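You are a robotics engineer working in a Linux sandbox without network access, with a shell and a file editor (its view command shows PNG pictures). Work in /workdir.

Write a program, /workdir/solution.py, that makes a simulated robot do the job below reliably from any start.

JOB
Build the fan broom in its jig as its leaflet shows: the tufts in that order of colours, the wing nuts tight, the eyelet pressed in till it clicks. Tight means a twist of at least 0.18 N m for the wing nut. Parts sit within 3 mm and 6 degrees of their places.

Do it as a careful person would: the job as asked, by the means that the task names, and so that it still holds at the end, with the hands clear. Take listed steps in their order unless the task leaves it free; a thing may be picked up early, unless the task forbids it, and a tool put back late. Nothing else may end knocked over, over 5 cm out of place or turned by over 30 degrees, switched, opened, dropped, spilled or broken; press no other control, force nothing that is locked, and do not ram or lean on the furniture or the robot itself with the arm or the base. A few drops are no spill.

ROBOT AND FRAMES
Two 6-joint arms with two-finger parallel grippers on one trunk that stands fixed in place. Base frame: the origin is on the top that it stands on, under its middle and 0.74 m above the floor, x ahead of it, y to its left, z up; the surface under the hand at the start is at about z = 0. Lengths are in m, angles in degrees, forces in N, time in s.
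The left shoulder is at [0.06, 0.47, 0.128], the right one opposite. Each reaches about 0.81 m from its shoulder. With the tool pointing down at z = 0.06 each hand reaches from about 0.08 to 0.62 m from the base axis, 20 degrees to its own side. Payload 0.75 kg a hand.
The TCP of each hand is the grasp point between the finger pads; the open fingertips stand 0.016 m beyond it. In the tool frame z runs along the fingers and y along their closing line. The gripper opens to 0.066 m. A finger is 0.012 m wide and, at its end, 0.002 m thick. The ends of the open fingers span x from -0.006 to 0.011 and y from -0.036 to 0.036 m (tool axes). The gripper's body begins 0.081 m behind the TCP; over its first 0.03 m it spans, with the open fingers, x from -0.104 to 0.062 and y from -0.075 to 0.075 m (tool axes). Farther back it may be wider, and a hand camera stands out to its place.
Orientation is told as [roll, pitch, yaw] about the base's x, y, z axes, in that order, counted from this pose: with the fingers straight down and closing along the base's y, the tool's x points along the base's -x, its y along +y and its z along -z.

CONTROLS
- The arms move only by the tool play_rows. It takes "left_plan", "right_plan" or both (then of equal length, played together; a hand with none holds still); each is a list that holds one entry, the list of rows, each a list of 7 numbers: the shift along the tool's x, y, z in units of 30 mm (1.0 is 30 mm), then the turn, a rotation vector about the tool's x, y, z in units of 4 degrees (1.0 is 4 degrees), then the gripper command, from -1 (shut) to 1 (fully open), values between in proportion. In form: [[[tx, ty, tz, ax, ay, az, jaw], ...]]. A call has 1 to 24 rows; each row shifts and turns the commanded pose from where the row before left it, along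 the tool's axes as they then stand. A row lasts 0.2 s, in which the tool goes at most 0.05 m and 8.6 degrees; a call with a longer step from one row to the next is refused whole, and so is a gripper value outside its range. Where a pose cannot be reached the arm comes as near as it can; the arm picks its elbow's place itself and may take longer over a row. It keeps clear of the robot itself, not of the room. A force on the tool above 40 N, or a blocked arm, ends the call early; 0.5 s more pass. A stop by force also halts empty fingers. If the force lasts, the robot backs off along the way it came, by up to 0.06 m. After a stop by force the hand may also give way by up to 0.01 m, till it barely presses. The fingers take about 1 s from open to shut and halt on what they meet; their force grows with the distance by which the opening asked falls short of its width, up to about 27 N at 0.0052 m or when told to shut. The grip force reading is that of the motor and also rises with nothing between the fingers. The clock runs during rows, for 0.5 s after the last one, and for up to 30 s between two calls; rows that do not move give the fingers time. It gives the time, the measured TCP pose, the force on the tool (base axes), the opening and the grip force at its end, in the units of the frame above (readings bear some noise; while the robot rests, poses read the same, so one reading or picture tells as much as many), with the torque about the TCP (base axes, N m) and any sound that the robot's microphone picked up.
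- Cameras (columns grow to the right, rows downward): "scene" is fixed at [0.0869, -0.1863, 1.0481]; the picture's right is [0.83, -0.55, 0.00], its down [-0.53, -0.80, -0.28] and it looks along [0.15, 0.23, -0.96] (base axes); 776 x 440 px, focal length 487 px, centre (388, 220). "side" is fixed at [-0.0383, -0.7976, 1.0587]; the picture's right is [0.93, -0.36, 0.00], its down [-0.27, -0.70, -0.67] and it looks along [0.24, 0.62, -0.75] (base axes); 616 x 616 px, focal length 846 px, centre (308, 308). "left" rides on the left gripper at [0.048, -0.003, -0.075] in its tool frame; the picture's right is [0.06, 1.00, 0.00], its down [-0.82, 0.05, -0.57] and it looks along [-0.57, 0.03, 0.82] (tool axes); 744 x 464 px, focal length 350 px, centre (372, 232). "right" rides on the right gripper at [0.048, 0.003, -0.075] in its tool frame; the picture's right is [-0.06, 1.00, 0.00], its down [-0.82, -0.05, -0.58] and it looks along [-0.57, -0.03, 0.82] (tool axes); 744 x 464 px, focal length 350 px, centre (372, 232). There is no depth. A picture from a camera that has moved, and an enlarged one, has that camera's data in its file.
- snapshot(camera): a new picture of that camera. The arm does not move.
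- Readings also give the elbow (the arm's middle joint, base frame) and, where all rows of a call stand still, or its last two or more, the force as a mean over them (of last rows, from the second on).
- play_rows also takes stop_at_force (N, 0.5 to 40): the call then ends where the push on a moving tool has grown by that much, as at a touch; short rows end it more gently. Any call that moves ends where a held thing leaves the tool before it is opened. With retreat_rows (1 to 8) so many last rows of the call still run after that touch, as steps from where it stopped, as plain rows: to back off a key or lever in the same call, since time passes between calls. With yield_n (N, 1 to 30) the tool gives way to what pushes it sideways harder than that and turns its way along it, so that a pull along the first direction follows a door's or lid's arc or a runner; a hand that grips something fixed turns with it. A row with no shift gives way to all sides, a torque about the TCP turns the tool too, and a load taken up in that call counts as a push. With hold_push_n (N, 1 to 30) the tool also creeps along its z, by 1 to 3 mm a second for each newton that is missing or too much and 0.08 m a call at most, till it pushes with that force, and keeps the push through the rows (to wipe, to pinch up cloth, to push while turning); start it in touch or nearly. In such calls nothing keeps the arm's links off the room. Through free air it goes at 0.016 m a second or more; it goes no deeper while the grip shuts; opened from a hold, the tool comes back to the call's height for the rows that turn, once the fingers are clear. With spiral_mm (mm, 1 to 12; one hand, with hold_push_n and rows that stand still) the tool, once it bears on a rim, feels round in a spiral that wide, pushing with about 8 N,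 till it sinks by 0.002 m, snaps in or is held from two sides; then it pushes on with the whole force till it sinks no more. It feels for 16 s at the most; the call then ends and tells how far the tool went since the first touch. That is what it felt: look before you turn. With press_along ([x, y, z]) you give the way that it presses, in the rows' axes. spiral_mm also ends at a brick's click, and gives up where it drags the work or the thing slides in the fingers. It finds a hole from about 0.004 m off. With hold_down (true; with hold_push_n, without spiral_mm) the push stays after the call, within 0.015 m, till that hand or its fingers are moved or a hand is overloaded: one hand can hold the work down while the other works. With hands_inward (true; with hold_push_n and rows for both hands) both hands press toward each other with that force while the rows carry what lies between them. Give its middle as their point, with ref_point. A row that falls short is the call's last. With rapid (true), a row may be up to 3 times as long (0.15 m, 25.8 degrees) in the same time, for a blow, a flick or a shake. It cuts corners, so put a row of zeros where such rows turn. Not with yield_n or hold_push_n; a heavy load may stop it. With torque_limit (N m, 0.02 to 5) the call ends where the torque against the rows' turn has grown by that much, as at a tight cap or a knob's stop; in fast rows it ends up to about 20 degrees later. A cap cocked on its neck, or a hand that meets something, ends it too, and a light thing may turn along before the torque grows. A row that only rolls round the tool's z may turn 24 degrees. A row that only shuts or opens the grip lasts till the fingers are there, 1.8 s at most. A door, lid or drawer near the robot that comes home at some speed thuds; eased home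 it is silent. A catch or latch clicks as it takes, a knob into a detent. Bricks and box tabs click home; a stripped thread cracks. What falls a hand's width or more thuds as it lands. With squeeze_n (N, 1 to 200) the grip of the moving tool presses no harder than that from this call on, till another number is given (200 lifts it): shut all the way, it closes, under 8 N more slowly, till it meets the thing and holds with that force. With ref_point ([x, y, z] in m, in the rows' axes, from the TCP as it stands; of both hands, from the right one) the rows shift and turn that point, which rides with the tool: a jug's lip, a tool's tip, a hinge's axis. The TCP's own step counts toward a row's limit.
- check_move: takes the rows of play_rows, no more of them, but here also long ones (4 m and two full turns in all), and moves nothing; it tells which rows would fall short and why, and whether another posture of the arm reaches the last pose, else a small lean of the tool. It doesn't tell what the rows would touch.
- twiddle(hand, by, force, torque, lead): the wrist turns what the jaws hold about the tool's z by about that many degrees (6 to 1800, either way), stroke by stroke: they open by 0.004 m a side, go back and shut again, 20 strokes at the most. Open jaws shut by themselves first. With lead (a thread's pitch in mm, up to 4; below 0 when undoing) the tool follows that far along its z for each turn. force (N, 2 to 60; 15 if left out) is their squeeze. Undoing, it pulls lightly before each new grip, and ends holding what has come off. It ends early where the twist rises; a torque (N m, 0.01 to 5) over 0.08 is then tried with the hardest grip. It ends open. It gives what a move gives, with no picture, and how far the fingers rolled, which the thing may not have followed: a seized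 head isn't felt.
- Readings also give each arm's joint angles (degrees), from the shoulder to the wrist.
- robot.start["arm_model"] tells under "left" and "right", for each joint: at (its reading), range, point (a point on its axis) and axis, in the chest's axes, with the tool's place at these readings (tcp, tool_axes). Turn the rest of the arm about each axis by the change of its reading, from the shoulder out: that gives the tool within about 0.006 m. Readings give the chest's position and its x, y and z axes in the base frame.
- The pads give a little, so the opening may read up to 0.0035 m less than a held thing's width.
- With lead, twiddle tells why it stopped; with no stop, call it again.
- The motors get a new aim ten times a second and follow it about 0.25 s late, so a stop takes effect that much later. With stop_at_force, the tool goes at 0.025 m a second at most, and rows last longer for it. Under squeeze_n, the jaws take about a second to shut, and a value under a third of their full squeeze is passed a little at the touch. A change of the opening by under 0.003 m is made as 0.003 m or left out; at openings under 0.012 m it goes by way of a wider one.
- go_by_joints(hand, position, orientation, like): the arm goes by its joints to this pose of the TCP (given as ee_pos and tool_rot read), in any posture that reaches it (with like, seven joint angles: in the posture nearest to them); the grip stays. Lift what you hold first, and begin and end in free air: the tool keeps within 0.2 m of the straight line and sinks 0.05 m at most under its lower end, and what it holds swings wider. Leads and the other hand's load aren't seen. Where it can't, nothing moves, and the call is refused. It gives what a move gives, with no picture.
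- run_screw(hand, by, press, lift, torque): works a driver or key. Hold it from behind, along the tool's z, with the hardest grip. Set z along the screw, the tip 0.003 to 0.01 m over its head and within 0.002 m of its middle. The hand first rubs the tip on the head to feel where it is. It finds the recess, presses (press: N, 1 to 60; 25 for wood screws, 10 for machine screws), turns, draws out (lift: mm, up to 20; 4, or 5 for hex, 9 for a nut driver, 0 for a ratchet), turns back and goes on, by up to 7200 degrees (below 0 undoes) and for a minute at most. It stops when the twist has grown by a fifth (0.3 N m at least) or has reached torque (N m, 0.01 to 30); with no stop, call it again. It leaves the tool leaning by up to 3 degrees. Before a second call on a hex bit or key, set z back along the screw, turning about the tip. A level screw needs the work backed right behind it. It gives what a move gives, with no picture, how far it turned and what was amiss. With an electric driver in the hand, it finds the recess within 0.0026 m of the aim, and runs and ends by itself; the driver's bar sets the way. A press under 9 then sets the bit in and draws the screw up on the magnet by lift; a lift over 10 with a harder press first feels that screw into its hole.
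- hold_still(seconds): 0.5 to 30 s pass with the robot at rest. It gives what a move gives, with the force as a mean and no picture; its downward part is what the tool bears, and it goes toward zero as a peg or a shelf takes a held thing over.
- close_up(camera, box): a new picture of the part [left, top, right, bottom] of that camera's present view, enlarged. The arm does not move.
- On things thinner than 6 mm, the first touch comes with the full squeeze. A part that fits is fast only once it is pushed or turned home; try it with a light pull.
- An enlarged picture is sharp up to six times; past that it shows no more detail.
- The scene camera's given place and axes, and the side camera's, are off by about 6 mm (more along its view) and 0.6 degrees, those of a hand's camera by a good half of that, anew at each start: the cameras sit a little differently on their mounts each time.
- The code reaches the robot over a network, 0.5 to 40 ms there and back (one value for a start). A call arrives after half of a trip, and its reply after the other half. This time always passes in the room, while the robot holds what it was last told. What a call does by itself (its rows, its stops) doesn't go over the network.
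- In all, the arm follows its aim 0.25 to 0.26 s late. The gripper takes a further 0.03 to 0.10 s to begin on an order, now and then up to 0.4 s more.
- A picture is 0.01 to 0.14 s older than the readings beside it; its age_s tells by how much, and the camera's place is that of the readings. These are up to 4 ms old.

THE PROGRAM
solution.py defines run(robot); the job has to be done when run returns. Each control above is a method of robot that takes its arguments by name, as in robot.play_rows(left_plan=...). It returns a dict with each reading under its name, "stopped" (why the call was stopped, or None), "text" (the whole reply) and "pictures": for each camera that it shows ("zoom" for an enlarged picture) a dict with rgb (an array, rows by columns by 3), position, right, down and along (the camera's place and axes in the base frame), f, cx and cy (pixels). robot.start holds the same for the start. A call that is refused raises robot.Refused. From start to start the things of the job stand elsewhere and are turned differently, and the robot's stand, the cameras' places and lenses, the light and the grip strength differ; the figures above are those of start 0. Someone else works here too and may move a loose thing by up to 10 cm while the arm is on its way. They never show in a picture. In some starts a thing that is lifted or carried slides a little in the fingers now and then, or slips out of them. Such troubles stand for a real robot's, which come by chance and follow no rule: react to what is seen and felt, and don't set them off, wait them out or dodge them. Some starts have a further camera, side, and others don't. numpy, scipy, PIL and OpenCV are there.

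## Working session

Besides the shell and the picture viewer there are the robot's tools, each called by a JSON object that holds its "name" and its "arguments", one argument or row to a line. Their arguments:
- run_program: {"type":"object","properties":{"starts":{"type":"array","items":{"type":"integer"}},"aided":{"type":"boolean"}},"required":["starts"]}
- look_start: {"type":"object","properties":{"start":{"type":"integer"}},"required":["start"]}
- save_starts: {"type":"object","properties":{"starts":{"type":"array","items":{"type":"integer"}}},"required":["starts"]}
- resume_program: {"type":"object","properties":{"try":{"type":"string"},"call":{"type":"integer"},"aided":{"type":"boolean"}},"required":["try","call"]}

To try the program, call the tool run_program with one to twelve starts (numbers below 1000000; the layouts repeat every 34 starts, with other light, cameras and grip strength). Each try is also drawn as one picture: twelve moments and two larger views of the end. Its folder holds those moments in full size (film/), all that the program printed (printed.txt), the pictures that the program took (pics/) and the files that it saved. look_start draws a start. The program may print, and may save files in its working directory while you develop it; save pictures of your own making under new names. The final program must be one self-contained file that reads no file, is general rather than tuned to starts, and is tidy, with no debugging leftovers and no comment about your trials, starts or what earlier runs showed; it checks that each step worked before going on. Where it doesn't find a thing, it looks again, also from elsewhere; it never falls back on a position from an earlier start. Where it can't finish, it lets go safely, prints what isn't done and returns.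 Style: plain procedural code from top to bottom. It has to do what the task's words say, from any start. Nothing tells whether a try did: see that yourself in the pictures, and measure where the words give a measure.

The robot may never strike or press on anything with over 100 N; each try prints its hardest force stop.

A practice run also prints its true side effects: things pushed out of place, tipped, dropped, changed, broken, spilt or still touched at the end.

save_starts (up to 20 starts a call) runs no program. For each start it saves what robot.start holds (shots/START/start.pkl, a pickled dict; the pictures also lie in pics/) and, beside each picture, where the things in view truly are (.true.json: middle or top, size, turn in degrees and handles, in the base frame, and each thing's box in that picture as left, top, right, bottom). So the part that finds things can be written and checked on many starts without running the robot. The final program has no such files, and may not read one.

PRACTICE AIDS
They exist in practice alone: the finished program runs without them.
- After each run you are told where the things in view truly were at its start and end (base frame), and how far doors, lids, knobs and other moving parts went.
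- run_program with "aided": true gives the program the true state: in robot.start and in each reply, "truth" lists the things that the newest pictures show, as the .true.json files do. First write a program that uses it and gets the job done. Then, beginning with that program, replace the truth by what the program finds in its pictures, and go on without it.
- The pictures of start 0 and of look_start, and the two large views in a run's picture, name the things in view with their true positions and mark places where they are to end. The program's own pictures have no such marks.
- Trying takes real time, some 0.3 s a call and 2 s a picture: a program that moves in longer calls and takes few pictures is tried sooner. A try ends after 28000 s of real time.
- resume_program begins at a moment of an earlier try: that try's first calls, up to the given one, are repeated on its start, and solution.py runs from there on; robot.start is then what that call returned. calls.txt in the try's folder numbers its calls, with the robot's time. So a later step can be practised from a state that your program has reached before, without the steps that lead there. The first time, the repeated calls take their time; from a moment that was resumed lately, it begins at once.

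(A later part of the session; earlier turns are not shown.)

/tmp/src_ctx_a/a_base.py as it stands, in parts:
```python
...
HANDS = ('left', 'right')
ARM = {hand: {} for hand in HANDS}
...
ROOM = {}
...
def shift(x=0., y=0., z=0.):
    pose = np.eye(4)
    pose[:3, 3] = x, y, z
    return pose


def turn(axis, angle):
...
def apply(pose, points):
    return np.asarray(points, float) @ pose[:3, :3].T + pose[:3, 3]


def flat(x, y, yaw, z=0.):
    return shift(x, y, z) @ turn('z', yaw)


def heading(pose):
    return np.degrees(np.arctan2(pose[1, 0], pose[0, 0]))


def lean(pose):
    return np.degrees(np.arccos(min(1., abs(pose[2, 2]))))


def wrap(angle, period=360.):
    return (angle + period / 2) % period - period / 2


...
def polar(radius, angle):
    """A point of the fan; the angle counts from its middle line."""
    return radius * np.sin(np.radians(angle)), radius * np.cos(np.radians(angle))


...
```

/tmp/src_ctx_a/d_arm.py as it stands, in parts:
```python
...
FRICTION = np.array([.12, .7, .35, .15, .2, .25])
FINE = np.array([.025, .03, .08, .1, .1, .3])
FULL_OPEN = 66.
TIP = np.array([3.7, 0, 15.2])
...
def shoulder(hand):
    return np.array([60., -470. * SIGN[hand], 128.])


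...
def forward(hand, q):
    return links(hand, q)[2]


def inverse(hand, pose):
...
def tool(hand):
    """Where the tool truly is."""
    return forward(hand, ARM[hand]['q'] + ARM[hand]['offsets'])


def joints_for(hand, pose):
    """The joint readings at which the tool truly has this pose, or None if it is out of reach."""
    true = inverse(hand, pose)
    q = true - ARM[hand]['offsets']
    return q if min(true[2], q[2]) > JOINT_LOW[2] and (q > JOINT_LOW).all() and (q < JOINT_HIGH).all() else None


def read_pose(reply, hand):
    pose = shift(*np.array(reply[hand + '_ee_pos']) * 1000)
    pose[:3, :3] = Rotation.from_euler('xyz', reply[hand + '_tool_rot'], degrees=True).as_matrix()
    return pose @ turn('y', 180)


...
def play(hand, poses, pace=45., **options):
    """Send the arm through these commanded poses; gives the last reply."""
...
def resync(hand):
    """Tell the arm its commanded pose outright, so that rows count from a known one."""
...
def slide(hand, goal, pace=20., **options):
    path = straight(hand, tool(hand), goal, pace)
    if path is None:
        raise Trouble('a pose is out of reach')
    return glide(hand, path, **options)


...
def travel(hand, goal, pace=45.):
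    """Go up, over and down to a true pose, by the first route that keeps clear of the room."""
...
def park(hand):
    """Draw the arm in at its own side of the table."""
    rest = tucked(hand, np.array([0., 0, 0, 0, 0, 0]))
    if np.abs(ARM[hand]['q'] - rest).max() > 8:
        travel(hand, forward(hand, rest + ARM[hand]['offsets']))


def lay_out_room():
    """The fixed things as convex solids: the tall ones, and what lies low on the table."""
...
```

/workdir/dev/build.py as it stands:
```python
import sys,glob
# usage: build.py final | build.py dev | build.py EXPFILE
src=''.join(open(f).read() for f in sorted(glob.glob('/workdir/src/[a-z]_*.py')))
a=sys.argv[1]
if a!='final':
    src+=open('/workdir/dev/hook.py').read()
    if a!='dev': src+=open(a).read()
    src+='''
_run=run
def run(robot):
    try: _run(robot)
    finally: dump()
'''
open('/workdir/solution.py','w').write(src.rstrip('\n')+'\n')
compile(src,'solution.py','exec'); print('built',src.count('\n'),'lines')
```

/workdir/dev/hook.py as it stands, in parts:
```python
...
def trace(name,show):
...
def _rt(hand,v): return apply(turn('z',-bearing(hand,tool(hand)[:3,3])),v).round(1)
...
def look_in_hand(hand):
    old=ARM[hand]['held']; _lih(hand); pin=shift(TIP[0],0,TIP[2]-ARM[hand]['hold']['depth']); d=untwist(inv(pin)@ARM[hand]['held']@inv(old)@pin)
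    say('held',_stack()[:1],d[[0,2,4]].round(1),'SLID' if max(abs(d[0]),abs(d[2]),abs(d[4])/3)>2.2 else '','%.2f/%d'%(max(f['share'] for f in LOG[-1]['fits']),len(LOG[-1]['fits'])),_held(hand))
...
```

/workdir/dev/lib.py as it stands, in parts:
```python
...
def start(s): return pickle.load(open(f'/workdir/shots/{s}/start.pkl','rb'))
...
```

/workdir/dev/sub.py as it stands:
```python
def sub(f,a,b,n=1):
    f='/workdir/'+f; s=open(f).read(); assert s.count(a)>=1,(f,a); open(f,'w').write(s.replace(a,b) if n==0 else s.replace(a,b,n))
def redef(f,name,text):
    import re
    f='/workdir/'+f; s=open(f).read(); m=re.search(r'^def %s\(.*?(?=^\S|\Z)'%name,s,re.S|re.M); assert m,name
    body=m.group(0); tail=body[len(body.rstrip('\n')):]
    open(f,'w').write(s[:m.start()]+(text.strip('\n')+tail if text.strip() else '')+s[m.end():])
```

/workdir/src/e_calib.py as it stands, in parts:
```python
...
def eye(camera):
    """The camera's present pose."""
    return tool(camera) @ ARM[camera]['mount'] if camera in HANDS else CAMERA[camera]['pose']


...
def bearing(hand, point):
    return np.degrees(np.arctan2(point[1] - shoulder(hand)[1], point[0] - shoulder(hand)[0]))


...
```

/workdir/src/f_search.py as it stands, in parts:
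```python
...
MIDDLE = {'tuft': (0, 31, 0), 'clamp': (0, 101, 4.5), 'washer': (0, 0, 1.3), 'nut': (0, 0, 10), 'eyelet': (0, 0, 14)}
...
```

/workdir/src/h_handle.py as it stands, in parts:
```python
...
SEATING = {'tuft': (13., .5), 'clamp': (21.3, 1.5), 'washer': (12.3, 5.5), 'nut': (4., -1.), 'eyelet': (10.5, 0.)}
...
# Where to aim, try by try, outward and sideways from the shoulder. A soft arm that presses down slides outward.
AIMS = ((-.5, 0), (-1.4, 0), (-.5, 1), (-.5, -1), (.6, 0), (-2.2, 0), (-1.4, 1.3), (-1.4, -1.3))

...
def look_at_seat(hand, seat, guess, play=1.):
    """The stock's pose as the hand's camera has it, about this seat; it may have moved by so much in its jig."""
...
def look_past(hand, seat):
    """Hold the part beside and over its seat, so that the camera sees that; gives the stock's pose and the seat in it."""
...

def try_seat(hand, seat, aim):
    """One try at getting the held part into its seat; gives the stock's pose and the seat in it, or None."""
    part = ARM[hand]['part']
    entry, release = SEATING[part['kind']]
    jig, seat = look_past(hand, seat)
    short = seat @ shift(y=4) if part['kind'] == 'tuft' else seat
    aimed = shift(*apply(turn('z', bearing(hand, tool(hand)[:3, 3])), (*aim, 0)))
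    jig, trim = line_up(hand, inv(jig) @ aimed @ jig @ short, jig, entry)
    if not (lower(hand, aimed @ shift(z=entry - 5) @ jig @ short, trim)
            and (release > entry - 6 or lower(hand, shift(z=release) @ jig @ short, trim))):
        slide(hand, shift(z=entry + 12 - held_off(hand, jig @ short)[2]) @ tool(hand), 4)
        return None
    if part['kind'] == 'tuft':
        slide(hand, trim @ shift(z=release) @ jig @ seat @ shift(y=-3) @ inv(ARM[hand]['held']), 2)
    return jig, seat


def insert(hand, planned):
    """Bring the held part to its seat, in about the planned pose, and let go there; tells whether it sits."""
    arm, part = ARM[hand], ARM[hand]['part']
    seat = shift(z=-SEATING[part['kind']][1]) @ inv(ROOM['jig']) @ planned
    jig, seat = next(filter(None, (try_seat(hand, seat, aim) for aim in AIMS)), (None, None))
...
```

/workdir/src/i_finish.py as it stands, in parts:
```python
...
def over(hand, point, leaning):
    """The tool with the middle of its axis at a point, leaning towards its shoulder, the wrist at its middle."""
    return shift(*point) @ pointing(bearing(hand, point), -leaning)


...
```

```bash
cd /workdir; cat src/e_calib.py; cat dev/hook.py; cat exp/c1.py; cat exp/c2.py | head -40
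```

```text
# ---------------------------------------------------------------- cameras and calibration

JIG_MIDDLE = shift(0, 83, 33)
SHEET = shift(z=5) @ turn('y', 30)
SHEET_CORNERS = np.array([(0, -210, 0), (0, 210, 0), (0, 210, 297), (0, -210, 297)], float)


def hide(pic, pose, corners, margin=0):
    """Leave out the part of the picture that this convex body covers."""
    pixels, depth = project(pic, corners, pose)
    if depth.min() > 3:
        hull = cv2.convexHull(np.clip(pixels, -3e4, 3e4).astype(np.int32))
        cv2.fillConvexPoly(pic['free'], hull, 0)
        cv2.polylines(pic['free'], [hull], True, 0, 2 * margin + 1)


def hide_fingers(pic, pose, width):
    for side in (1, -1):
        for corners in (np.vstack([FINGER_TIP, FINGER_NECK, FINGER_ROOT[4:] * (.7, .7, 1)]), FINGER_ROOT,
                        block(-25, 22, 5, 75, -80, -55)):
            hide(pic, pose, (corners + (0, width / 2, 0)) * (1, side, 1), 4)


def prepare(camera, raw):
    """A picture with the best known pose of its camera."""
    pic = dict(lens_of(camera, raw), rgb=np.asarray(raw['rgb'], np.float32) * CAMERA[camera]['gains'], pose=eye(camera))
    if camera in HANDS:
        pic['tool'] = tool(camera)
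        hide_fingers(pic, pic['tool'], ARM[camera]['width'])
    return pic


def eye(camera):
    """The camera's present pose."""
    return tool(camera) @ ARM[camera]['mount'] if camera in HANDS else CAMERA[camera]['pose']


def take(camera, box=None):
    reply = call('snapshot', camera=camera) if box is None else call('close_up', camera=camera, box=box)
    return prepare(camera, next(iter(reply['pictures'].values())))


def take_close(camera, points, margin):
    """An enlarged picture of these points and the margin around them."""
    lens = dict(CAMERA[camera], pose=eye(camera))
    pixels, depth = project(lens, points)
    size = np.array(lens['free'].shape[::-1], float)
    share = np.clip(((np.ptp(pixels, axis=0) + 2 * margin * lens['f'] / max(depth.min(), 20)) / size).max(), .25, 1)
    corner = np.clip((pixels.min(0) + pixels.max(0) - size * share) / 2, 0, size * (1 - share))
    return take(camera, np.r_[corner, corner + size * share].round().astype(int).tolist() if share < .9 else None)


def line_edges(model, pic, pose):
    """Like outline, for a model that is only a list of lines, with the same step of colour across each."""
    pixels = project(pic, model['points'], pose)[0]
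    along = project(pic, model['points'] + .1 * model['tangents'], pose)[0] - pixels
    keep = np.flatnonzero(in_view(pic, pixels))
    normals = along[:, ::-1] * (1, -1) / (norm(along, axis=1)[:, None] + 1e-9)
    return keep, normals[keep], np.tile(model['step'], (len(keep), 1))


def line_model(lines, count, step):
    shares = np.linspace(.1, .9, count)[:, None]
    return dict(points=np.vstack([a + (b - a) * shares for a, b in lines]), step=step, rough=0.,
                tangents=np.vstack([np.tile((b - a) / norm(b - a), (count, 1)) for a, b in lines]))


def find_mount(hand):
    """Where the camera sits, from the outline of the open fingers."""
    lines = []
    for side in (1, -1):
        tip, neck = ((corners + (0, ARM[hand]['width'] / 2, 0)) * (1, side, 1) for corners in (FINGER_TIP, FINGER_NECK))
        lines += [line[::side] for line in ((neck[2], tip[2]), (tip[1], tip[0]), (tip[0], neck[0]))]
    pic = take(hand)
    pic['free'][:] = 1
    pose, share = fit_model(line_model(lines, 16, (0, 0, -.6)), pic, pic['tool'], (4, 4, 5, .4, .4, .4),
                            (40, 25, 12, 6, 3), edges=line_edges)[:2]
    if share > .75:
        ARM[hand]['mount'] = inv(pose) @ pic['pose']
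    return share > .75


def calibrate():
    """Fit the joints' offsets and the jig's place to all views of the jig."""
    def misfit(x):
        ROOM['jig'], ARM['left']['offsets'], ARM['right']['offsets'] = flat(*x[:3]), x[3:9], x[9:]
        rows = [(x - ROOM['first fit']) / (15, 15, 2, *[2, .7, .7, 2, 2, 2] * 2)]
        for hand, q, seen, spread in ROOM['views']:
            camera = forward(hand, q + ARM[hand]['offsets']) @ ARM[hand]['mount']
            rows.append(untwist(inv(ROOM['jig'] @ JIG_MIDDLE) @ camera @ seen @ JIG_MIDDLE) / spread)
        return np.concatenate(rows)

    ROOM['fit'] = least_squares(misfit, ROOM['fit'], loss='soft_l1', f_scale=2., max_nfev=12).x
    misfit(ROOM['fit'])
    lay_out_room()


def bearing(hand, point):
    return np.degrees(np.arctan2(point[1] - shoulder(hand)[1], point[0] - shoulder(hand)[0]))


def is_free(hand, pose, room=15):
    q = joints_for(hand, pose)
    return q is not None and clearance(hand, q, ROOM['tall'] + ROOM['low'], bulk(hand)) > room


def view_pose(hand, point, range_, yaws, pitches, row=150):
    """The first free pose of the tool from which its camera has the point in that row and at that range."""
    ray = np.array([0, (row - 232) / 350, 1])
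    ahead = apply(ARM[hand]['mount'], ray / norm(ray) * range_)
    poses = (shift(*point) @ pointing(yaw, pitch) @ shift(*-ahead) for pitch in pitches for yaw in yaws)
    return next((pose for pose in poses if is_free(hand, pose)), None)


def find_jig(pic):
    """The jig's pose in a picture of the whole table, or None."""
    guess, score = spot_jig(pic, (0, 800, -500, 500), range(-180, 180, 6))
    pic['free'] &= cv2.erode((pic['rgb'].max(2) > 60).astype(np.uint8), np.ones((3, 3)))
    reaches = (25, 18, 12, 7, 4, 3) if pic['camera'] in HANDS else (8, 5, 3, 2)
    doubt = (15, 15, 15, 4, 4, 5) if pic['camera'] in HANDS else (15, 15, 10, 1, 1, 5)
    pose, share, count = fit_model(ROOM['model'], pic, guess, doubt, reaches)[:3]
    return pose if score > .15 and share > .5 and count > 100 else None


def find_leaflet(pics):
    """Where the leaflet stands beside the jig: its white sheet is brighter than all around it."""
    rim = line_model(list(zip(SHEET_CORNERS, np.roll(SHEET_CORNERS, -1, 0))), 20, (0, 0, .25))
    inward = np.cross((1, 0, 0), rim['tangents']) * 5
    poses = np.array([flat(x, y, yaw) for x in range(150, 240, 4) for y in range(-80, 280, 6) for yaw in range(-8, 9, 2)])
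    score = np.zeros(len(poses))
    for pic in pics:
        light, sides = np.log(cv2.blur(pic['rgb'].min(2), (3, 3)) + 12), []
        for points in (rim['points'] + inward, rim['points'] - inward):
            moved = np.einsum('nij,kj->nki', poses, np.c_[apply(SHEET, points), np.ones(len(points))])[..., :3]
            pixels, depth = project(pic, moved, ROOM['jig'])
            sides.append(np.where(in_view(pic, pixels) & (depth > 20), sample(light, np.clip(pixels, -9, 9999)), np.nan))
        score += np.nansum(np.clip(sides[0] - sides[1], -.1, .25) * (sides[0] > np.median(light) - .3), 1)
    return poses[score.argmax()] if score.max() > 4 else None


def look_at_jig(hand, range_, turned, pitches):
    middle = apply(ROOM['jig'], [0, 70, 30])
    pose = view_pose(hand, middle, range_, bearing(hand, middle) + turned * np.array([1, .8, 1.3, .5, 1.6]), pitches)
    if pose is None:
        return None
    travel(hand, pose)
    pic = take(hand)
    if any(view[0] == hand for view in ROOM['views']):
        seen, share, _, spread = fit_model(ROOM['model'], pic, ROOM['jig'], (15, 15, 15, 4, 4, 4), (25, 14, 7, 4, 3))[:4]
    else:
        seen, share, spread = find_jig(dict(pic, free=pic['free'].copy())), 1., np.zeros(6)
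    if seen is not None and share > .6:
        ROOM['views'].append((hand, ARM[hand]['q'], inv(pic['pose']) @ seen, np.hypot(3 * spread, [.5] * 3 + [.12] * 3)))
        calibrate()
    return pic


def set_up(robot):
    """Find the jig and the leaflet, and learn how far the arms and their cameras are off."""
    ROOM.update(robot=robot, views=[], heard='', mistakes=[], play=np.zeros(6), model=make_model(jig_solids(), 3), jig=flat(360, -90, 0), leaflet=shift(150, 95))
    lay_out_room()
    for hand in HANDS:
        pose = read_pose(robot.start, hand)
        mount = inv(pose) @ given_pose(robot.start['pictures'][hand])
        ARM[hand].update({'q': inverse(hand, pose), 'sent': pose, 'offsets': np.zeros(6), 'mount': mount,
                          'joints': robot.start[hand + '_joint angles'], 'jaw': FULL_OPEN, 'width': FULL_OPEN,
                          'load': np.zeros((0, 4)), 'part': None})
    for camera, raw in robot.start['pictures'].items():
        CAMERA[camera] = dict(lens_of(camera, raw), gains=white_balance(raw), pose=given_pose(raw))
    for hand in HANDS:
        resync(hand)
        park(hand)
        for angle in (0, 40, -40, 80):
            if angle:
                slide(hand, tool(hand) @ turn('z', angle))
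            if find_mount(hand):
                break
        else:
            raise Trouble(f'the {hand} fingers were not recognised')
    ROOM['fixed'] = [camera for camera in robot.start['pictures'] if camera not in HANDS]
    pics = {camera: take(camera) for camera in ROOM['fixed']}
    seen = {camera: find_jig(pic) for camera, pic in pics.items()}
    seen = {camera: pose for camera, pose in seen.items() if pose is not None}
    for pose in list(seen.values())[:1]:
        ROOM['jig'] = flat(*pose[:2, 3], heading(pose))
    ROOM['fit'] = ROOM['first fit'] = np.r_[ROOM['jig'][:2, 3], heading(ROOM['jig']), np.zeros(12)]
    pics = [dict(pics[camera], pose=ROOM['jig'] @ inv(pose) @ pics[camera]['pose']) for camera, pose in seen.items()]
    leaflet = find_leaflet(pics)
    ROOM['leaflet'] = ROOM['leaflet'] if leaflet is None else leaflet
    lay_out_room()
    for hand in HANDS:
        for view in ((300, 0, (5, -5, -15)), (200, 80, (0, 15, 30)), (200, -80, (0, 15, 30)), (190, 0, (15, 0, -10))):
            look_at_jig(hand, *view)
        if sum(view[0] == hand for view in ROOM['views']) < 2:
            raise Trouble(f'the {hand} camera did not find the jig')
        park(hand)
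    for camera, pose in seen.items():
        CAMERA[camera]['pose'] = ROOM['jig'] @ inv(pose) @ CAMERA[camera]['pose']



# ================= DEV HOOKS =================
import pickle as _pk, time as _time, sys as _sys, os as _os, re as _re
LOG=[]; CALLS=[]; _T0=_time.time()
np.set_printoptions(precision=2,suppress=True,linewidth=200)
_call=call
def call(control,**a):
    moment(); t=_time.time(); reply=_call(control,**a)
    ROOM['after']={h:(ARM[h]['sent'],ARM[h]['jaw']) for h in HANDS}
    ROOM['t']=reply.get('t',ROOM.get('t',0)); ROOM['reply']=reply
    if 'truth' in reply: ROOM['truth']=reply['truth']
    CALLS.append((control,_time.time()-t,{h:(ARM[h]['q'].copy(),inverse(h,ARM[h]['sent'])) for h in HANDS},[k[:-5] for k in a if k.endswith('_plan')],reply.get('stopped'),{h:reply.get(h+'_contact_force',[0]*3)+reply.get(h+'_ft_torque',[0]*3) for h in HANDS},_stack()))
    if reply.get('stopped'): say('STOP',reply['stopped'][:110],_stack()[:3])
    for l in reply.get('text','').splitlines():
        if l.startswith('heard'): say(l)
    return reply
_LOGF=open('log.txt','w')
def say(*a): print('[%d t%.0f p%d]'%(len(CALLS),ROOM.get('t',0),len(LOG)),*a,flush=True,file=_LOGF)
def _stack():
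    f=_sys._getframe(2); tag=[]
    while f and len(tag)<7:
        if f.f_code.co_name not in('traced','_run') and f.f_code.co_name[0]!='<': tag.append(f.f_code.co_name)
        f=f.f_back
    return tag
_prepare=prepare
def prepare(camera,raw):
    pic=_prepare(camera,raw); r=dict(raw); r['rgb']=cv2.imencode('.png',np.asarray(raw['rgb']))[1]
    LOG.append(dict(camera=camera,raw=r,pose=pic['pose'],gains=CAMERA[camera]['gains'],stack=_stack(),call=len(CALLS),truth=ROOM.get('truth'),
        arm={k:v for k,v in ARM[camera].items() if k!='part'} if camera in HANDS else None,jig=ROOM.get('jig'),fits=[]))
    pic['log']=LOG[-1]
    return pic
_fit=fit_model
def fit_model(model,pic,guess,doubt,reaches,frame=None,edges=outline,play=()):
    pics=[pic]; out=_fit(model,pic,guess,doubt,reaches,frame,edges,play); fr=guess if frame is None else frame
    name=next(((p['kind'],p['colour']) for p in PARTS if p['model']['planes'] is model.get('planes')),('jig',None)); who=_stack()
    for pic in pics:
        if 'log' in pic: pic['log']['fits'].append(dict(name=name,who=who[:2],guess=guess,pose=out[0],share=out[1],points=model['points']))
    if 'set_up' not in who and 'look_at_nut' not in who[:2] and 'track' not in who: say('  fit',who[who[0]=='fit_part'],name[0],'%.2f'%out[1],out[2],untwist(inv(fr)@out[0]@inv(guess)@fr).round(1),*([out[4].round(1)] if len(play) else []))
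    return out
def trace(name,show):
    f=globals().get(name)
    if f is None: return
    def traced(*a,**k):
        t=_time.process_time()
        try: out=f(*a,**k)
        except Trouble as e: say(name,'TROUBLE',e); raise
        s=show(out,*a,**k)
        if s is not None: say(name,*s,*(['cpu %.1f'%(_time.process_time()-t)] if _time.process_time()-t>2 else []))
        return out
    globals()[name]=traced
def where(p): return None if p['pose'] is None else (middle_of(p).round().astype(int).tolist(),round(heading(p['pose'])),round(lean(p['pose'])))
trace('spot_metal',lambda o,pic,part,point,r:(part['kind'],'%.2f'%o[0],point.round()) if o[0]>.3 else None)
trace('scan',lambda o,cam,cells:(cam,'missing',[p['kind'] for p in PARTS if p['pose'] is None]))
trace('search',lambda o,parts,near=None:(o,[(p['kind'],where(p)) for p in parts]))
def _tt(part):
    w={'clamp':'bar'}.get(part['kind'],name(part).replace(' tuft',''))
    T=[t for t in ROOM.get('truth') or [] if w in t['name']]; m=(ROOM['jig']@part['seat'])[:2,3]
    T=sorted(T,key=lambda t:norm(np.array(t['centre'][:2])*1000-m))[:1]
    return [(np.round(np.array(t['centre'])*1000).astype(int).tolist(),t['yaw'],t['tilt'],t.get('foot_top_z')) for t in T]
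trace('plan',lambda o,part,seats,aside=False:('=====',name(part),where(part),o[0],'seat' if o[4] else 'rest %s'%o[3][:2,3].round(),'w%d/%d'%(o[1]['width'],o[1]['opening']),'lean %d,%d'%(lean(o[2]@o[1]['pose']),lean(o[3]@o[1]['pose'])),'cost %.0f'%ROOM.get('plan cost',0)))
trace('pick',lambda o,hand,part,hold:(o,'width %.1f'%ARM[hand]['width']))
trace('find_again',lambda o,hand,part:(where(part),))
def _rt(hand,v): return apply(turn('z',-bearing(hand,tool(hand)[:3,3])),v).round(1)
trace('lower',lambda o,hand,goal,trim:(o,_rt(hand,held_off(hand,goal)),'trim',_rt(hand,trim[:3,3]),untwist(inv(goal)@tool(hand)@ARM[hand]['held'])[3:].round(1)))
trace('line_up',lambda o,hand,seat,jig,h:(_rt(hand,held_off(hand,shift(z=h)@o[0]@seat)),))
trace('find_mark',lambda o,hand,jig:(o[:2,3].round(1),))
trace('check_seat',lambda o,hand,part,seat,jig:(o,untwist(inv(ROOM['jig']@seat)@part['pose']).round(1),_tt(part)))
trace('look_at_nut',lambda o,hand,part,stud:('foot %.1f'%o[1],'yaw %.0f'%heading(o[0]),_tt(part)))
trace('roll',lambda o,hand,angle,step=24.,**k:('%.0f'%angle,k,'at %.1f'%wrist_angle(hand),'w %.1f'%ARM[hand]['width'],ROOM['reply'][hand+'_contact_force']) if k else None)
def _held(hand):
    part=ARM[hand]['part']; p=tool(hand)@ARM[hand]['held']; w={'clamp':'bar'}.get(part['kind'],name(part).replace(' tuft',''))
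    c=apply(p,{'tuft':(0,83.5,0),'clamp':(0,86,4.5),'eyelet':(0,0,10.5)}.get(part['kind'],MIDDLE[part['kind']]))
    T=sorted([t for t in ROOM.get('truth') or [] if w in t['name']],key=lambda t:norm(np.array(t['centre'])*1000-c))[:1]
    tl=np.degrees(np.arcsin(abs(p[2,1]))) if part['kind']=='tuft' else lean(p)
    return [('err',(c-np.array(t['centre'])*1000).round().astype(int).tolist(),'tilt %.0f/%d'%(tl,t['tilt'])) for t in T]
_lih=look_in_hand
def look_in_hand(hand):
    old=ARM[hand]['held']; _lih(hand); pin=shift(TIP[0],0,TIP[2]-ARM[hand]['hold']['depth']); d=untwist(inv(pin)@ARM[hand]['held']@inv(old)@pin)
    say('held',_stack()[:1],d[[0,2,4]].round(1),'SLID' if max(abs(d[0]),abs(d[2]),abs(d[4])/3)>2.2 else '','%.2f/%d'%(max(f['share'] for f in LOG[-1]['fits']),len(LOG[-1]['fits'])),_held(hand))
for _n in('tighten','press_home','feels_tight','put_aside','put_down','insert','bring','look_in_hand','travel'): trace(_n,(lambda o,*a,**k:(o,)) if _n in('tighten','press_home','feels_tight','put_aside') else lambda o,*a,**k:None)
MOMENTS={}
def moment():
    arms={h:dict(ARM[h]) for h in HANDS}
    for h,(s,j) in ROOM.get('after',{}).items(): arms[h].update(sent=s,jaw=j)
    idx={h:[i for i,p in enumerate(PARTS) if p is arms[h].get('part')] for h in HANDS}
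    MOMENTS['%.2f'%ROOM.get('t',0)]=(arms,{k:v for k,v in ROOM.items() if k not in('robot','reply','truth')},[dict(p) for p in PARTS],len(CALLS),idx,{c:dict(v) for c,v in CAMERA.items()})
def dump():
    moment(); _pk.dump(MOMENTS,open('moments.pkl','wb'))
    _pk.dump(LOG,open('log.pkl','wb')); _pk.dump(CALLS,open('calls.pkl','wb'))
    _pk.dump((ARM,{k:v for k,v in ROOM.items() if k not in('robot','reply')},CAMERA,PARTS),open('state.pkl','wb'))
    say('real %.0f s, in calls %.0f s'%(_time.time()-_T0,sum(c[1] for c in CALLS)))
START=int((_re.findall(r'start(\d+)',_os.getcwd()) or [-1])[-1])
def tell_truth(word):
    J=[t for t in ROOM.get('truth') or [] if word in t['name']]
    h=ROOM.get('near'); J=[t for t in J if h is None or norm(np.array(t['centre'][:2])*1000-h)<40]
    say('TRUTH',[(t['name'][:6],t['centre'],t['yaw'],t['tilt'],t['foot_top_z']) for t in J])
def restore(robot,run=None):
    if not robot.start.get('t',0)>0: return False
    import glob
    for f in sorted(glob.glob('/workdir/runs/%s_start%d/moments.pkl'%('%03d'%run if run else '*',START)))[::-1]:
        M=_pk.load(open(f,'rb')); k=min(M,key=lambda k:abs(float(k)-robot.start['t']))
        if abs(float(k)-robot.start['t'])<.45: break
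    else: raise Exception('no moment %s'%robot.start['t'])
    a,r,p,n,idx,cams=M[k]
    ARM.update(a); ROOM.update(r,robot=robot,reply=robot.start); PARTS[:]=p; CALLS[:]=[('x',0,None,[],None)]*n; CAMERA.update(cams)
    for q in PARTS: q.update({k:v for k,v in make_part(q['kind'],q['colour']).items() if k in('solids','model','pieces')})
    for h in HANDS: ARM[h]['part']=PARTS[idx[h][0]] if idx[h] else None
    for q,n in zip(PARTS,list_parts()): q['seat']=n['seat']
    ROOM['play']=np.r_[ROOM.get('play',[]),np.zeros(6)][:6]; rebuild_jig(); lay_out_room()
    say('restored from',f); return True

def run(robot):
    restore(robot,30)
    hand=next(h for h in HANDS if ARM[h]['part']); arm=ARM[hand]; part=arm['part']
    entry,release=SEATING[part['kind']]
    rel=shift(z=release)@ROOM['jig']@part['seat']
    seats=[rel@turn('z',a) for a in range(0,360,15 if part['kind'] in METAL else 360)]
    planned=easiest([(0,hand,arm['hold'])],[(0,s) for s in seats],obstacles(part))[3]
    seat0=shift(z=-release)@inv(ROOM['jig'])@planned
    for o in [(-.5,0)]*4+[(-1.4,0)]*3+[(.6,0)]*2:
        out=try_seat(hand,seat0,o)
        if out: slide(hand,shift(z=entry+12-held_off(hand,out[0]@out[1])[2])@tool(hand),4)
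        print(o,bool(out),end='; ')

def quick(robot):
    ROOM.update(robot=robot,views=[],heard='',mistakes=[],play=np.zeros(3),jig=flat(360,-90,0),leaflet=shift(250,95)); lay_out_room()
    for hand in HANDS:
        pose=read_pose(robot.start,hand)
        ARM[hand].update({'q':inverse(hand,pose),'sent':pose,'offsets':np.zeros(6),'joints':robot.start[hand+'_joint angles'],'jaw':FULL_OPEN,'width':FULL_OPEN,'load':np.zeros((0,4)),'part':None})
    for hand in HANDS: resync(hand); park(hand)
def run(robot):
    quick(robot); hand='right'; rng=np.random.default_rng(0)
    for R,ln in ((400,0),(500,0),(600,15)):
        p=shoulder(hand)+(*polar(R,50),0); p[2]=85
        top=over(hand,p,ln)@shift(*-TIP); B=np.array([(*polar(1,50),0),(*polar(1,-40),0),(0,0,1)])
        travel(hand,shift(z=30)@top)
        for mode in ('settle','plain','trim'):
            E=[]
            for k in range(7):
                slide(hand,shift(*(B[0]*-24*rng.choice([-.4,1])+(0,0,22)))@top)
                err=lambda h:B@(apply(tool(hand),TIP)-apply(shift(z=h)@top,TIP)); row=[]
                if mode=='settle':
                    go(hand,shift(z=1.5)@top,8,.42); row+=[err(1.5)]
                    slide(hand,shift(z=-1)@top,2.5); row+=[err(-1)]
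                else:
                    slide(hand,shift(z=17)@top,8); trim=np.zeros(3)
                    for h in (11,5,-1):
                        slide(hand,shift(*trim)@shift(z=h)@top,2.5); row+=[err(h)]
                        if mode=='trim': trim-=.7*row[-1][0]*B[0]
                E.append(np.concatenate(row))
            print(R,mode,'mean',np.mean(E,0).round(1),'sd',np.std(E,0).round(1))
```

```bash
cd /workdir; cat dev/sub.py; cat > exp/c3.py <<'EOF'

def quick(robot):
    ROOM.update(robot=robot,views=[],heard='',mistakes=[],play=np.zeros(3),jig=flat(360,-90,0),leaflet=shift(250,95)); lay_out_room()
    for hand in HANDS:
        pose=read_pose(robot.start,hand)
        ARM[hand].update({'q':inverse(hand,pose),'sent':pose,'offsets':np.zeros(6),'joints':robot.start[hand+'_joint angles'],'jaw':FULL_OPEN,'width':FULL_OPEN,'load':np.zeros((0,4)),'part':None})
    for hand in HANDS: resync(hand); park(hand)
def sink2(hand, goal, point, drop, gain=1.):
    arm=ARM[hand]
    def miss(q):
        pose=forward(hand,q+arm['offsets'])
        return np.r_[(apply(pose,point)-apply(goal,point))[:2], wrap(heading(pose)-heading(goal))]
    end=joints_for(hand,shift(z=-drop)@tool(hand)); step=end-arm['q']
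    slopes=np.array([miss(end+np.eye(6)[k])-miss(end) for k in (0,4,5)]).T
    fix=np.zeros(6); fix[[0,4,5]]=-gain*np.linalg.solve(slopes,miss(end))
    sent=inverse(hand,arm['sent'])
    sent[[0,5]]=(arm['q']+FRICTION*np.clip((step+fix)/FINE,-1,1))[[0,5]]
    count=int(np.ceil(drop/2.5))
    play(hand,[forward(hand,sent+fix+step*(k+1)/count) for k in range(count)])
def run(robot):
    quick(robot); hand='right'; rng=np.random.default_rng(0)
    for R,ln in ((400,0),(500,0),(600,15)):
        p=shoulder(hand)+(*polar(R,50),0); p[2]=85
        top=over(hand,p,ln)@shift(*-TIP); B=np.array([(*polar(1,50),0),(*polar(1,-40),0),(0,0,1)])
        travel(hand,shift(z=30)@top)
        for mode,hs,gain in (('big',(5,0),1),('small',(9.5,7,4.5,2,0),1),('small.6',(9.5,7,4.5,2,0),.6)):
            E=[]
            for k in range(7):
                slide(hand,shift(*(B[0]*-24*rng.choice([-.4,1])+(0,0,22)))@top)
                err=lambda h:B@(apply(tool(hand),TIP)-apply(shift(z=h)@top,TIP)); row=[]
                slide(hand,shift(z=19)@top,8); slide(hand,shift(z=-7)@tool(hand),2.5); row+=[err(12)]
                for h in hs:
                    sink2(hand,top,TIP,max(1,err(h)[2]),gain); row+=[err(h)]
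                E.append(np.concatenate(row[:1]+row[-2:]))
            print(R,mode,'mean',np.mean(E,0).round(1),'sd',np.std(E,0).round(1))
EOF
python3 dev/build.py exp/c3.py
```

```text
def sub(f,a,b,n=1):
    f='/workdir/'+f; s=open(f).read(); assert s.count(a)>=1,(f,a); open(f,'w').write(s.replace(a,b) if n==0 else s.replace(a,b,n))
def redef(f,name,text):
    import re
    f='/workdir/'+f; s=open(f).read(); m=re.search(r'^def %s\(.*?(?=^\S|\Z)'%name,s,re.S|re.M); assert m,name
    body=m.group(0); tail=body[len(body.rstrip('\n')):]
    open(f,'w').write(s[:m.start()]+(text.strip('\n')+tail if text.strip() else '')+s[m.end():])
built 1944 lines
```

{"name": "run_program", "arguments": {
  "starts": [2,3,11],
  "aided": true
}}

```text
start 2: the program ran to its end; ended at 440 s after 449 calls; force stops 0; side effects: none; picture: runs/036_start2/film.png
truly, at the start (base frame, m): green bound tuft middle [0.165, -0.012, 0.007], turned 71.0 degrees; red bound tuft middle [0.493, 0.324, 0.007], turned -90.0 degrees; yellow bound tuft middle [0.097, 0.236, 0.007], turned 90.0 degrees; blue bound tuft middle [0.433, 0.265, 0.007], turned -90.0 degrees; yellow bound tuft middle [0.625, 0.323, 0.007], turned 162.0 degrees; red bound tuft middle [0.246, 0.441, 0.007], turned -149.0 degrees; green bound tuft middle [0.302, 0.213, 0.007], turned -22.0 degrees; clamp bar middle [0.273, -0.304, 0.005], turned -78.0 degrees; washer middle [0.51, -0.155, 0.013], turned -90.0 degrees; washer middle [0.51, -0.21, 0.013], turned -90.0 degrees; washer middle [0.51, -0.265, 0.013], turned -90.0 degrees; wing nut middle [0.125, -0.24, 0.007], turned 68.0 degrees; wing nut middle [0.547, -0.071, 0.007], turned 90.0 degrees; wing nut middle [0.127, -0.144, 0.007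], turned -175.0 degrees; hanging eyelet middle [0.435, -0.304, 0.011], turned 136.0 degrees; broom stock middle [0.385, -0.075, 0.033], turned -90.0 degrees
truly, at the end (base frame, m): green bound tuft middle [0.165, -0.012, 0.007], turned 71.0 degrees; red bound tuft middle [0.493, 0.324, 0.007], turned -90.0 degrees; yellow bound tuft middle [0.097, 0.236, 0.007], turned 90.0 degrees; blue bound tuft middle [0.433, 0.265, 0.007], turned -90.0 degrees; yellow bound tuft middle [0.625, 0.323, 0.007], turned 162.0 degrees; red bound tuft middle [0.246, 0.441, 0.007], turned -149.0 degrees; green bound tuft middle [0.302, 0.213, 0.007], turned -22.0 degrees; clamp bar middle [0.273, -0.304, 0.005], turned -78.0 degrees; washer middle [0.51, -0.155, 0.013], turned -90.0 degrees; washer middle [0.51, -0.21, 0.013], turned -90.0 degrees; washer middle [0.51, -0.265, 0.013], turned -90.0 degrees; wing nut middle [0.125, -0.24, 0.007], turned 68.0 degrees; wing nut middle [0.547, -0.071, 0.007], turned 90.0 degrees; wing nut middle [0.127, -0.144, 0.007], turned -175.0 degrees; hanging eyelet middle [0.435, -0.304, 0.011], turned 136.0 degrees; broom stock middle [0.385, -0.075, 0.033], turned -90.0 degrees
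400 big mean [ 1.9 -0.1  3.2 -0.2 -0.1 -0.4 -0.2 -0.1 -0.2] sd [1.2 0.4 1.5 1.  0.4 1.1 1.1 0.2 0.6]
400 small mean [ 1.8 -0.1  3.6  0.3 -0.1  0.1  0.1 -0.2 -0.3] sd [1.2 0.5 0.7 0.4 0.2 0.4 0.5 0.2 0.4]
400 small.6 mean [ 2.8  0.1  3.7  0.   0.1  0.4 -0.4  0.1  0.3] sd [1.2 0.5 0.7 0.3 0.2 0.6 0.3 0.2 0.9]
500 big mean [ 3.5  0.2  1.1  0.5  0.1  0.2 -0.2  0.1 -0.5] sd [0.9 0.3 2.4 0.7 0.1 0.9 0.4 0.3 0.4]
500 small mean [ 2.7 -0.3  0.9  0.2 -0.2  0.6  0.3 -0.1 -0. ] sd [1.2 0.3 1.6 0.7 0.3 1.  0.7 0.2 1.3]
500 small.6 mean [ 4.2  0.1  1.7 -0.5  0.2  0.1 -0.5  0.2  0.2] sd [0.6 0.6 1.5 0.5 0.5 1.1 0.5 0.4 0.7]
600 big mean [-0.5 -0.  -3.4 -0.3  0.1  1.4 -0.   0.2  0.3] sd [1.6 0.6 2.1 0.9 0.6 2.4 1.  0.4 2.7]
600 small mean [-2.   0.4 -3.8 -0.4  0.3 -1.  -0.   0.3  0. ] sd [1.3 0.2 1.1 0.5 0.2 1.  0.7 0.2 2.4]
600 small.6 mean [-1.9  0.4 -4.6  0.3  0.7 -1.5  0.2  0.6 -0.5] sd [0.6 0.6 2.  0.7 0.5 1.4 0.7 0.5 1.6]

start 3: the program ran to its end; ended at 436 s after 449 calls; force stops 0; side effects: none; picture: runs/036_start3/film.png
truly, at the start (base frame, m): green bound tuft middle [0.281, 0.274, 0.007], turned -90.0 degrees; red bound tuft middle [0.399, 0.271, 0.007], turned -97.0 degrees; yellow bound tuft middle [0.093, -0.085, 0.007], turned 86.0 degrees; blue bound tuft middle [0.325, 0.134, 0.007], turned 12.0 degrees; yellow bound tuft middle [0.576, 0.371, 0.007], turned -90.0 degrees; red bound tuft middle [0.107, 0.233, 0.007], turned -78.0 degrees; green bound tuft middle [0.207, 0.293, 0.007], turned -97.0 degrees; clamp bar middle [0.341, -0.495, 0.005], turned 106.0 degrees; washer middle [0.46, -0.205, 0.013], turned -90.0 degrees; washer middle [0.462, -0.264, 0.013], turned -94.0 degrees; washer middle [0.46, -0.315, 0.013],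 turned -90.0 degrees; wing nut middle [0.419, -0.38, 0.007], turned -62.0 degrees; wing nut middle [0.165, -0.124, 0.007], turned -119.0 degrees; wing nut middle [0.014, -0.256, 0.007], turned 100.0 degrees; hanging eyelet middle [0.24, -0.314, 0.011], turned -49.0 degrees; broom stock middle [0.335, -0.125, 0.033], turned -90.0 degrees
truly, at the end (base frame, m): green bound tuft middle [0.281, 0.274, 0.007], turned -90.0 degrees; red bound tuft middle [0.399, 0.271, 0.007], turned -97.0 degrees; yellow bound tuft middle [0.093, -0.085, 0.007], turned 86.0 degrees; blue bound tuft middle [0.325, 0.134, 0.007], turned 12.0 degrees; yellow bound tuft middle [0.576, 0.371, 0.007], turned -90.0 degrees; red bound tuft middle [0.107, 0.233, 0.007], turned -78.0 degrees; green bound tuft middle [0.207, 0.293, 0.007], turned -97.0 degrees; clamp bar middle [0.341, -0.495, 0.005], turned 106.0 degrees; washer middle [0.46, -0.205, 0.013], turned -90.0 degrees; washer middle [0.462, -0.264, 0.013], turned -94.0 degrees; washer middle [0.46, -0.315, 0.013], turned -90.0 degrees; wing nut middle [0.419, -0.38, 0.007], turned -62.0 degrees; wing nut middle [0.165, -0.124, 0.007], turned -119.0 degrees; wing nut middle [0.014, -0.256, 0.007], turned 100.0 degrees; hanging eyelet middle [0.24, -0.314, 0.011], turned -49.0 degrees; leaflet middle [0.606, -0.12, 0.133], turned -87.0 degrees
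400 big mean [ 1.6 -0.5  2.6  0.2 -0.2  0.5  0.   0.   0.1] sd [1.3 0.4 1.1 0.6 0.5 0.9 0.4 0.3 0.3]
400 small mean [ 2.4 -0.6  4.  -0.2 -0.2 -0.  -0.2 -0.   0.1] sd [1.  0.7 0.9 0.6 0.3 0.3 0.3 0.2 0.3]
400 small.6 mean [ 3.5 -0.9  6.1 -0.  -0.4 -0.2 -0.1 -0.6 -0. ] sd [1.3 0.6 1.2 0.4 0.2 0.4 0.3 0.2 0.3]
500 big mean [ 3.5 -0.8  3.2  0.9 -0.5  1.1 -0.1 -0.3 -0.1] sd [0.5 0.5 2.1 0.9 0.2 1.8 0.2 0.2 0.5]
500 small mean [ 3.   0.1  3.4 -0.1  0.2 -0.2 -0.2  0.2 -0.3] sd [0.6 0.5 1.7 0.4 0.3 0.7 0.2 0.2 0.8]
500 small.6 mean [ 3.8  0.2  4.5 -0.2  0.1  0.5  0.2  0.2  0.3] sd [0.6 0.2 1.  0.4 0.2 1.  0.4 0.2 1. ]
600 big mean [-0.1 -0.4 -1.9 -0.3 -0.2 -1.5 -0.1 -0.1  0.7] sd [1.2 0.6 1.9 0.4 0.2 1.7 0.4 0.3 1.4]
600 small mean [-0.3 -0.4 -3.5  0.3 -0.2  0.  -0.3 -0.1  0.3] sd [0.7 0.3 3.6 1.  0.3 1.6 0.4 0.2 1.6]
600 small.6 mean [-0.2 -0.2 -2.4  0.2 -0.3 -0.9  0.1 -0.4 -1. ] sd [1.5 0.3 2.7 0.5 0.3 2.  0.4 0.3 2.7]

start 11: the program ran to its end; ended at 434 s after 449 calls; force stops 0; side effects: none; picture: runs/036_start11/film.png
truly, at the start (base frame, m): green bound tuft middle [0.284, 0.243, 0.007], turned -90.0 degrees; red bound tuft middle [0.392, 0.189, 0.007], turned 132.0 degrees; yellow bound tuft middle [0.171, 0.286, 0.007], turned -92.0 degrees; blue bound tuft middle [0.057, 0.175, 0.007], turned 54.0 degrees; yellow bound tuft middle [0.578, 0.338, 0.007], turned 6.0 degrees; red bound tuft middle [0.226, 0.267, 0.007], turned -89.0 degrees; green bound tuft middle [0.187, -0.144, 0.007], turned 93.0 degrees; clamp bar middle [0.271, -0.377, 0.005], turned 177.0 degrees; washer middle [0.46, -0.205, 0.013], turned -90.0 degrees; washer middle [0.463, -0.249, 0.013], turned -93.0 degrees; washer middle [0.462, -0.3, 0.013], turned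 -94.0 degrees; wing nut middle [0.209, 0.089, 0.007], turned 138.0 degrees; wing nut middle [0.366, -0.279, 0.007], turned 173.0 degrees; wing nut middle [0.12, -0.267, 0.007], turned -101.0 degrees; hanging eyelet middle [0.401, -0.428, 0.011], turned -120.0 degrees; broom stock middle [0.335, -0.125, 0.033], turned -90.0 degrees
truly, at the end (base frame, m): green bound tuft middle [0.284, 0.243, 0.007], turned -90.0 degrees; red bound tuft middle [0.392, 0.189, 0.007], turned 132.0 degrees; yellow bound tuft middle [0.171, 0.286, 0.007], turned -92.0 degrees; blue bound tuft middle [0.057, 0.175, 0.007], turned 54.0 degrees; yellow bound tuft middle [0.578, 0.338, 0.007], turned 6.0 degrees; red bound tuft middle [0.226, 0.267, 0.007], turned -89.0 degrees; green bound tuft middle [0.187, -0.144, 0.007], turned 93.0 degrees; clamp bar middle [0.271, -0.377, 0.005], turned 177.0 degrees; washer middle [0.46, -0.205, 0.013], turned -90.0 degrees; washer middle [0.463, -0.249, 0.013], turned -93.0 degrees; washer middle [0.462, -0.3, 0.013], turned -94.0 degrees; wing nut middle [0.209, 0.089, 0.007], turned 138.0 degrees; wing nut middle [0.366, -0.279, 0.007], turned 173.0 degrees; wing nut middle [0.12, -0.267, 0.007], turned -101.0 degrees; hanging eyelet middle [0.401, -0.428, 0.011], turned -120.0 degrees; leaflet middle [0.605, 0.015, 0.133], turned -92.0 degrees
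400 big mean [ 1.9  0.2  2.8 -0.2  0.2 -0.2 -0.1  0.1  0.1] sd [1.1 0.3 1.  0.5 0.2 0.6 0.6 0.2 0.4]
400 small mean [ 2.3  0.3  3.2 -0.   0.2 -0.1  0.1  0.2  0.2] sd [0.7 0.2 1.  0.4 0.2 0.6 0.4 0.2 0.4]
400 small.6 mean [2.3 0.1 3.6 0.  0.2 0.3 0.  0.2 0.5] sd [1.  0.3 1.3 0.5 0.3 0.7 0.4 0.1 0.6]
500 big mean [ 2.7  0.1  1.3 -0.2  0.2 -0.3 -0.1  0.1 -0.4] sd [1.5 0.1 1.2 0.4 0.2 0.8 0.4 0.2 0.7]
500 small mean [ 1.7 -0.1  2.   0.  -0.1 -0.2  0.1 -0.  -0.4] sd [1.1 0.2 1.  0.7 0.2 0.3 0.7 0.1 1.1]
500 small.6 mean [ 2.2 -0.   2.5  0.2 -0.1  0.6  0.1 -0.2 -0.4] sd [0.7 0.3 1.3 0.3 0.1 0.8 0.5 0.1 1.2]
600 big mean [ 0.4  0.  -1.3 -0.7  0.  -2.7 -0.3  0.   1.6] sd [1.  0.2 2.9 0.4 0.3 2.  0.8 0.2 1.6]
600 small mean [-0.6 -0.3 -3.8 -0.2 -0.1 -1.3 -0.2 -0.3  0.1] sd [0.9 0.3 1.4 0.2 0.5 0.9 0.4 0.2 1.5]
600 small.6 mean [-0.7 -0.1 -3.   0.2 -0.1 -0.2  0.1 -0.  -0.1] sd [0.9 0.3 2.3 0.6 0.1 1.7 0.6 0.2 0.7]
```

```bash
cd /workdir/dev; python3 - <<'EOF'
from sub import *
f='src/h_handle.py'
redef(f,'held_off','''
def held_off(hand, pose, q=None):
    """How far the held part's foot is from where it would be in this pose, and how far it is turned from it."""
    arm = ARM[hand]
    now, foot = forward(hand, (arm['q'] if q is None else q) + arm['offsets']) @ arm['held'], (0, MIDDLE[arm['part']['kind']][1], 0)
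    return np.r_[apply(now, foot) - apply(pose, foot), wrap(heading(now) - heading(pose))]
''')
redef(f,'line_up','''
def sink(hand, goal, drop):
    """Let the held part down by so much, towards a pose.

    Friction spoils every turning back, so shoulder and elbow only go on as they went; waist and wrist make up for the miss.
    """
    arm, steering = ARM[hand], np.eye(6)[[0, 4, 5]]
    end = inverse(hand, shift(z=-drop) @ tool(hand)) - arm['offsets']
    miss, *others = (held_off(hand, goal, q)[[0, 1, 3]] for q in (end, *(end + steering)))
    step = end - arm['q'] - .7 * np.clip(miss @ inv(others - miss), (-.6, -1.2, -3), (.6, 1.2, 3)) @ steering
    sent = inverse(hand, arm['sent'])
    sent[[0, 5]] = (arm['q'] + FRICTION * np.clip(step / FINE, -1, 1))[[0, 5]]
    play(hand, [forward(hand, sent + step)])
''')
redef(f,'lower','''
def lower(hand, goal):
    """Lower the held part to a pose, step by step; tells whether it went that far without sticking or tipping."""
    lag, left = 0, held_off(hand, goal)[2]
    while left > .8 and lag < 6:
        drop = np.clip(left, 1.5, 2.5)
        sink(hand, goal, drop)
        before, left = left, held_off(hand, goal)[2]
        lag = max(0, lag + drop - (before - left))
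    look_in_hand(hand)
    return held_off(hand, goal)[2] < 2.3 and lean(tool(hand) @ ARM[hand]['held']) < 12
''')
redef(f,'try_seat','''
def try_seat(hand, seat, aim):
    """One try at getting the held part into its seat; gives the stock's pose and the seat in it, or None."""
    arm, part = ARM[hand], ARM[hand]['part']
    entry, release = SEATING[part['kind']]
    jig, seat = look_past(hand, seat)
    short = seat @ shift(y=4) if part['kind'] == 'tuft' else seat
    aimed = shift(*apply(turn('z', bearing(hand, tool(hand)[:3, 3])), (*aim, 0)))
    slide(hand, shift(z=entry + 20) @ jig @ short @ inv(arm['held']), 8)
    slide(hand, shift(z=-6) @ tool(hand), 2.5)
    for height in (10, 4.5):
        lower(hand, aimed @ shift(z=entry + height) @ jig @ short)
        jig = look_at_seat(hand, seat, jig, .1)
    if not (lower(hand, aimed @ shift(z=entry - 5) @ jig @ short)
            and (release > entry - 6 or lower(hand, shift(z=release) @ jig @ short))):
        slide(hand, shift(z=entry + 12 - held_off(hand, jig @ short)[2]) @ tool(hand), 4)
        return None
    if part['kind'] == 'tuft':
        slide(hand, shift(z=release) @ jig @ seat @ shift(y=-3) @ inv(arm['held']), 2)
    return jig, seat
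''')
sub(f,"AIMS = ((-.5, 0), (-1.4, 0), (-.5, 1), (-.5, -1), (.6, 0), (-2.2, 0), (-1.4, 1.3), (-1.4, -1.3))","AIMS = ((-.2, 0), (-1.1, 0), (.8, 0), (-.2, 1), (-.2, -1), (-2, 0), (-1.1, 1.3), (-1.1, -1.3))")
sub('dev/hook.py',"trace('lower',lambda o,hand,goal,trim:(o,_rt(hand,held_off(hand,goal)),'trim',_rt(hand,trim[:3,3]),","trace('sink',lambda o,hand,goal,drop:(' ',round(drop,1),_rt(hand,held_off(hand,goal)[:3])))\ntrace('lower',lambda o,hand,goal:(o,_rt(hand,held_off(hand,goal)[:3]),")
s=open('hook.py').read(); s='\n'.join(l for l in s.split('\n') if not l.startswith("trace('line_up'")); open('hook.py','w').write(s)
sub('exp/c1.py',"[(-.5,0)]*4+[(-1.4,0)]*3+[(.6,0)]*2","[(-.2,0)]*5+[(-1.1,0)]*2+[(.8,0)]*2")
EOF
cd ..; python3 dev/build.py exp/c1.py
```

```text
built 1924 lines
```

{"name": "resume_program", "arguments": {
  "try": "030_start3",
  "call": 646,
  "aided": true
}}

```text
start 3: the program ran to its end; ended at 724 s after 180 calls; force stops 0; side effects: br nut0 is still touched; picture: runs/037_start3/film.png
truly, at the start (base frame, m): green bound tuft middle [0.281, 0.274, 0.007], turned -90.0 degrees; red bound tuft middle [0.399, 0.271, 0.007], turned -97.0 degrees; yellow bound tuft middle [0.093, -0.085, 0.007], turned 86.0 degrees; blue bound tuft middle [0.325, 0.134, 0.007], turned 12.0 degrees; yellow bound tuft middle [0.576, 0.371, 0.007], turned -90.0 degrees; red bound tuft middle [0.107, 0.233, 0.007], turned -78.0 degrees; green bound tuft middle [0.207, 0.293, 0.007], turned -97.0 degrees; clamp bar middle [0.341, -0.495, 0.005], turned 106.0 degrees; washer middle [0.46, -0.205, 0.013], turned -90.0 degrees; washer middle [0.462, -0.264, 0.013], turned -94.0 degrees; washer middle [0.46, -0.315, 0.013], turned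 -90.0 degrees; wing nut middle [0.419, -0.38, 0.007], turned -62.0 degrees; wing nut middle [0.165, -0.124, 0.007], turned -119.0 degrees; wing nut middle [0.014, -0.256, 0.007], turned 100.0 degrees; hanging eyelet middle [0.24, -0.314, 0.011], turned -49.0 degrees; broom stock middle [0.335, -0.125, 0.033], turned -90.0 degrees
truly, at the end (base frame, m): green bound tuft middle [0.445, 0.003, 0.029], turned -127.0 degrees; red bound tuft middle [0.269, 0.028, 0.028], turned -69.0 degrees; yellow bound tuft middle [0.377, 0.035, 0.028], turned -103.0 degrees; blue bound tuft middle [0.339, 0.041, 0.028], turned -90.0 degrees; yellow bound tuft middle [0.302, 0.038, 0.028], turned -79.0 degrees; red bound tuft middle [0.416, 0.024, 0.028], turned -117.0 degrees; green bound tuft middle [0.236, 0.011, 0.028], turned -57.0 degrees; clamp bar middle [0.338, -0.052, 0.043], turned -93.0 degrees; washer middle [0.255, -0.058, 0.048], turned -113.0 degrees; washer middle [0.419, -0.066, 0.051], turned -19.0 degrees; washer middle [0.337, -0.055, 0.049], turned -103.0 degrees; wing nut middle [0.419, -0.065, 0.07], turned -139.0 degrees; wing nut middle [0.165, -0.124, 0.007], turned -119.0 degrees; wing nut middle [0.014, -0.256, 0.007], turned 100.0 degrees; hanging eyelet middle [0.24, -0.314, 0.011], turned -49.0 degrees; broom stock middle [0.334, -0.124, 0.042], turned -93.0 degrees
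(-0.2, 0) True; (-0.2, 0) False; (-0.2, 0) True; (-0.2, 0) False; (-0.2, 0) False; (-1.1, 0) False; (-1.1, 0) False; (0.8, 0) False; (0.8, 0) False;
```

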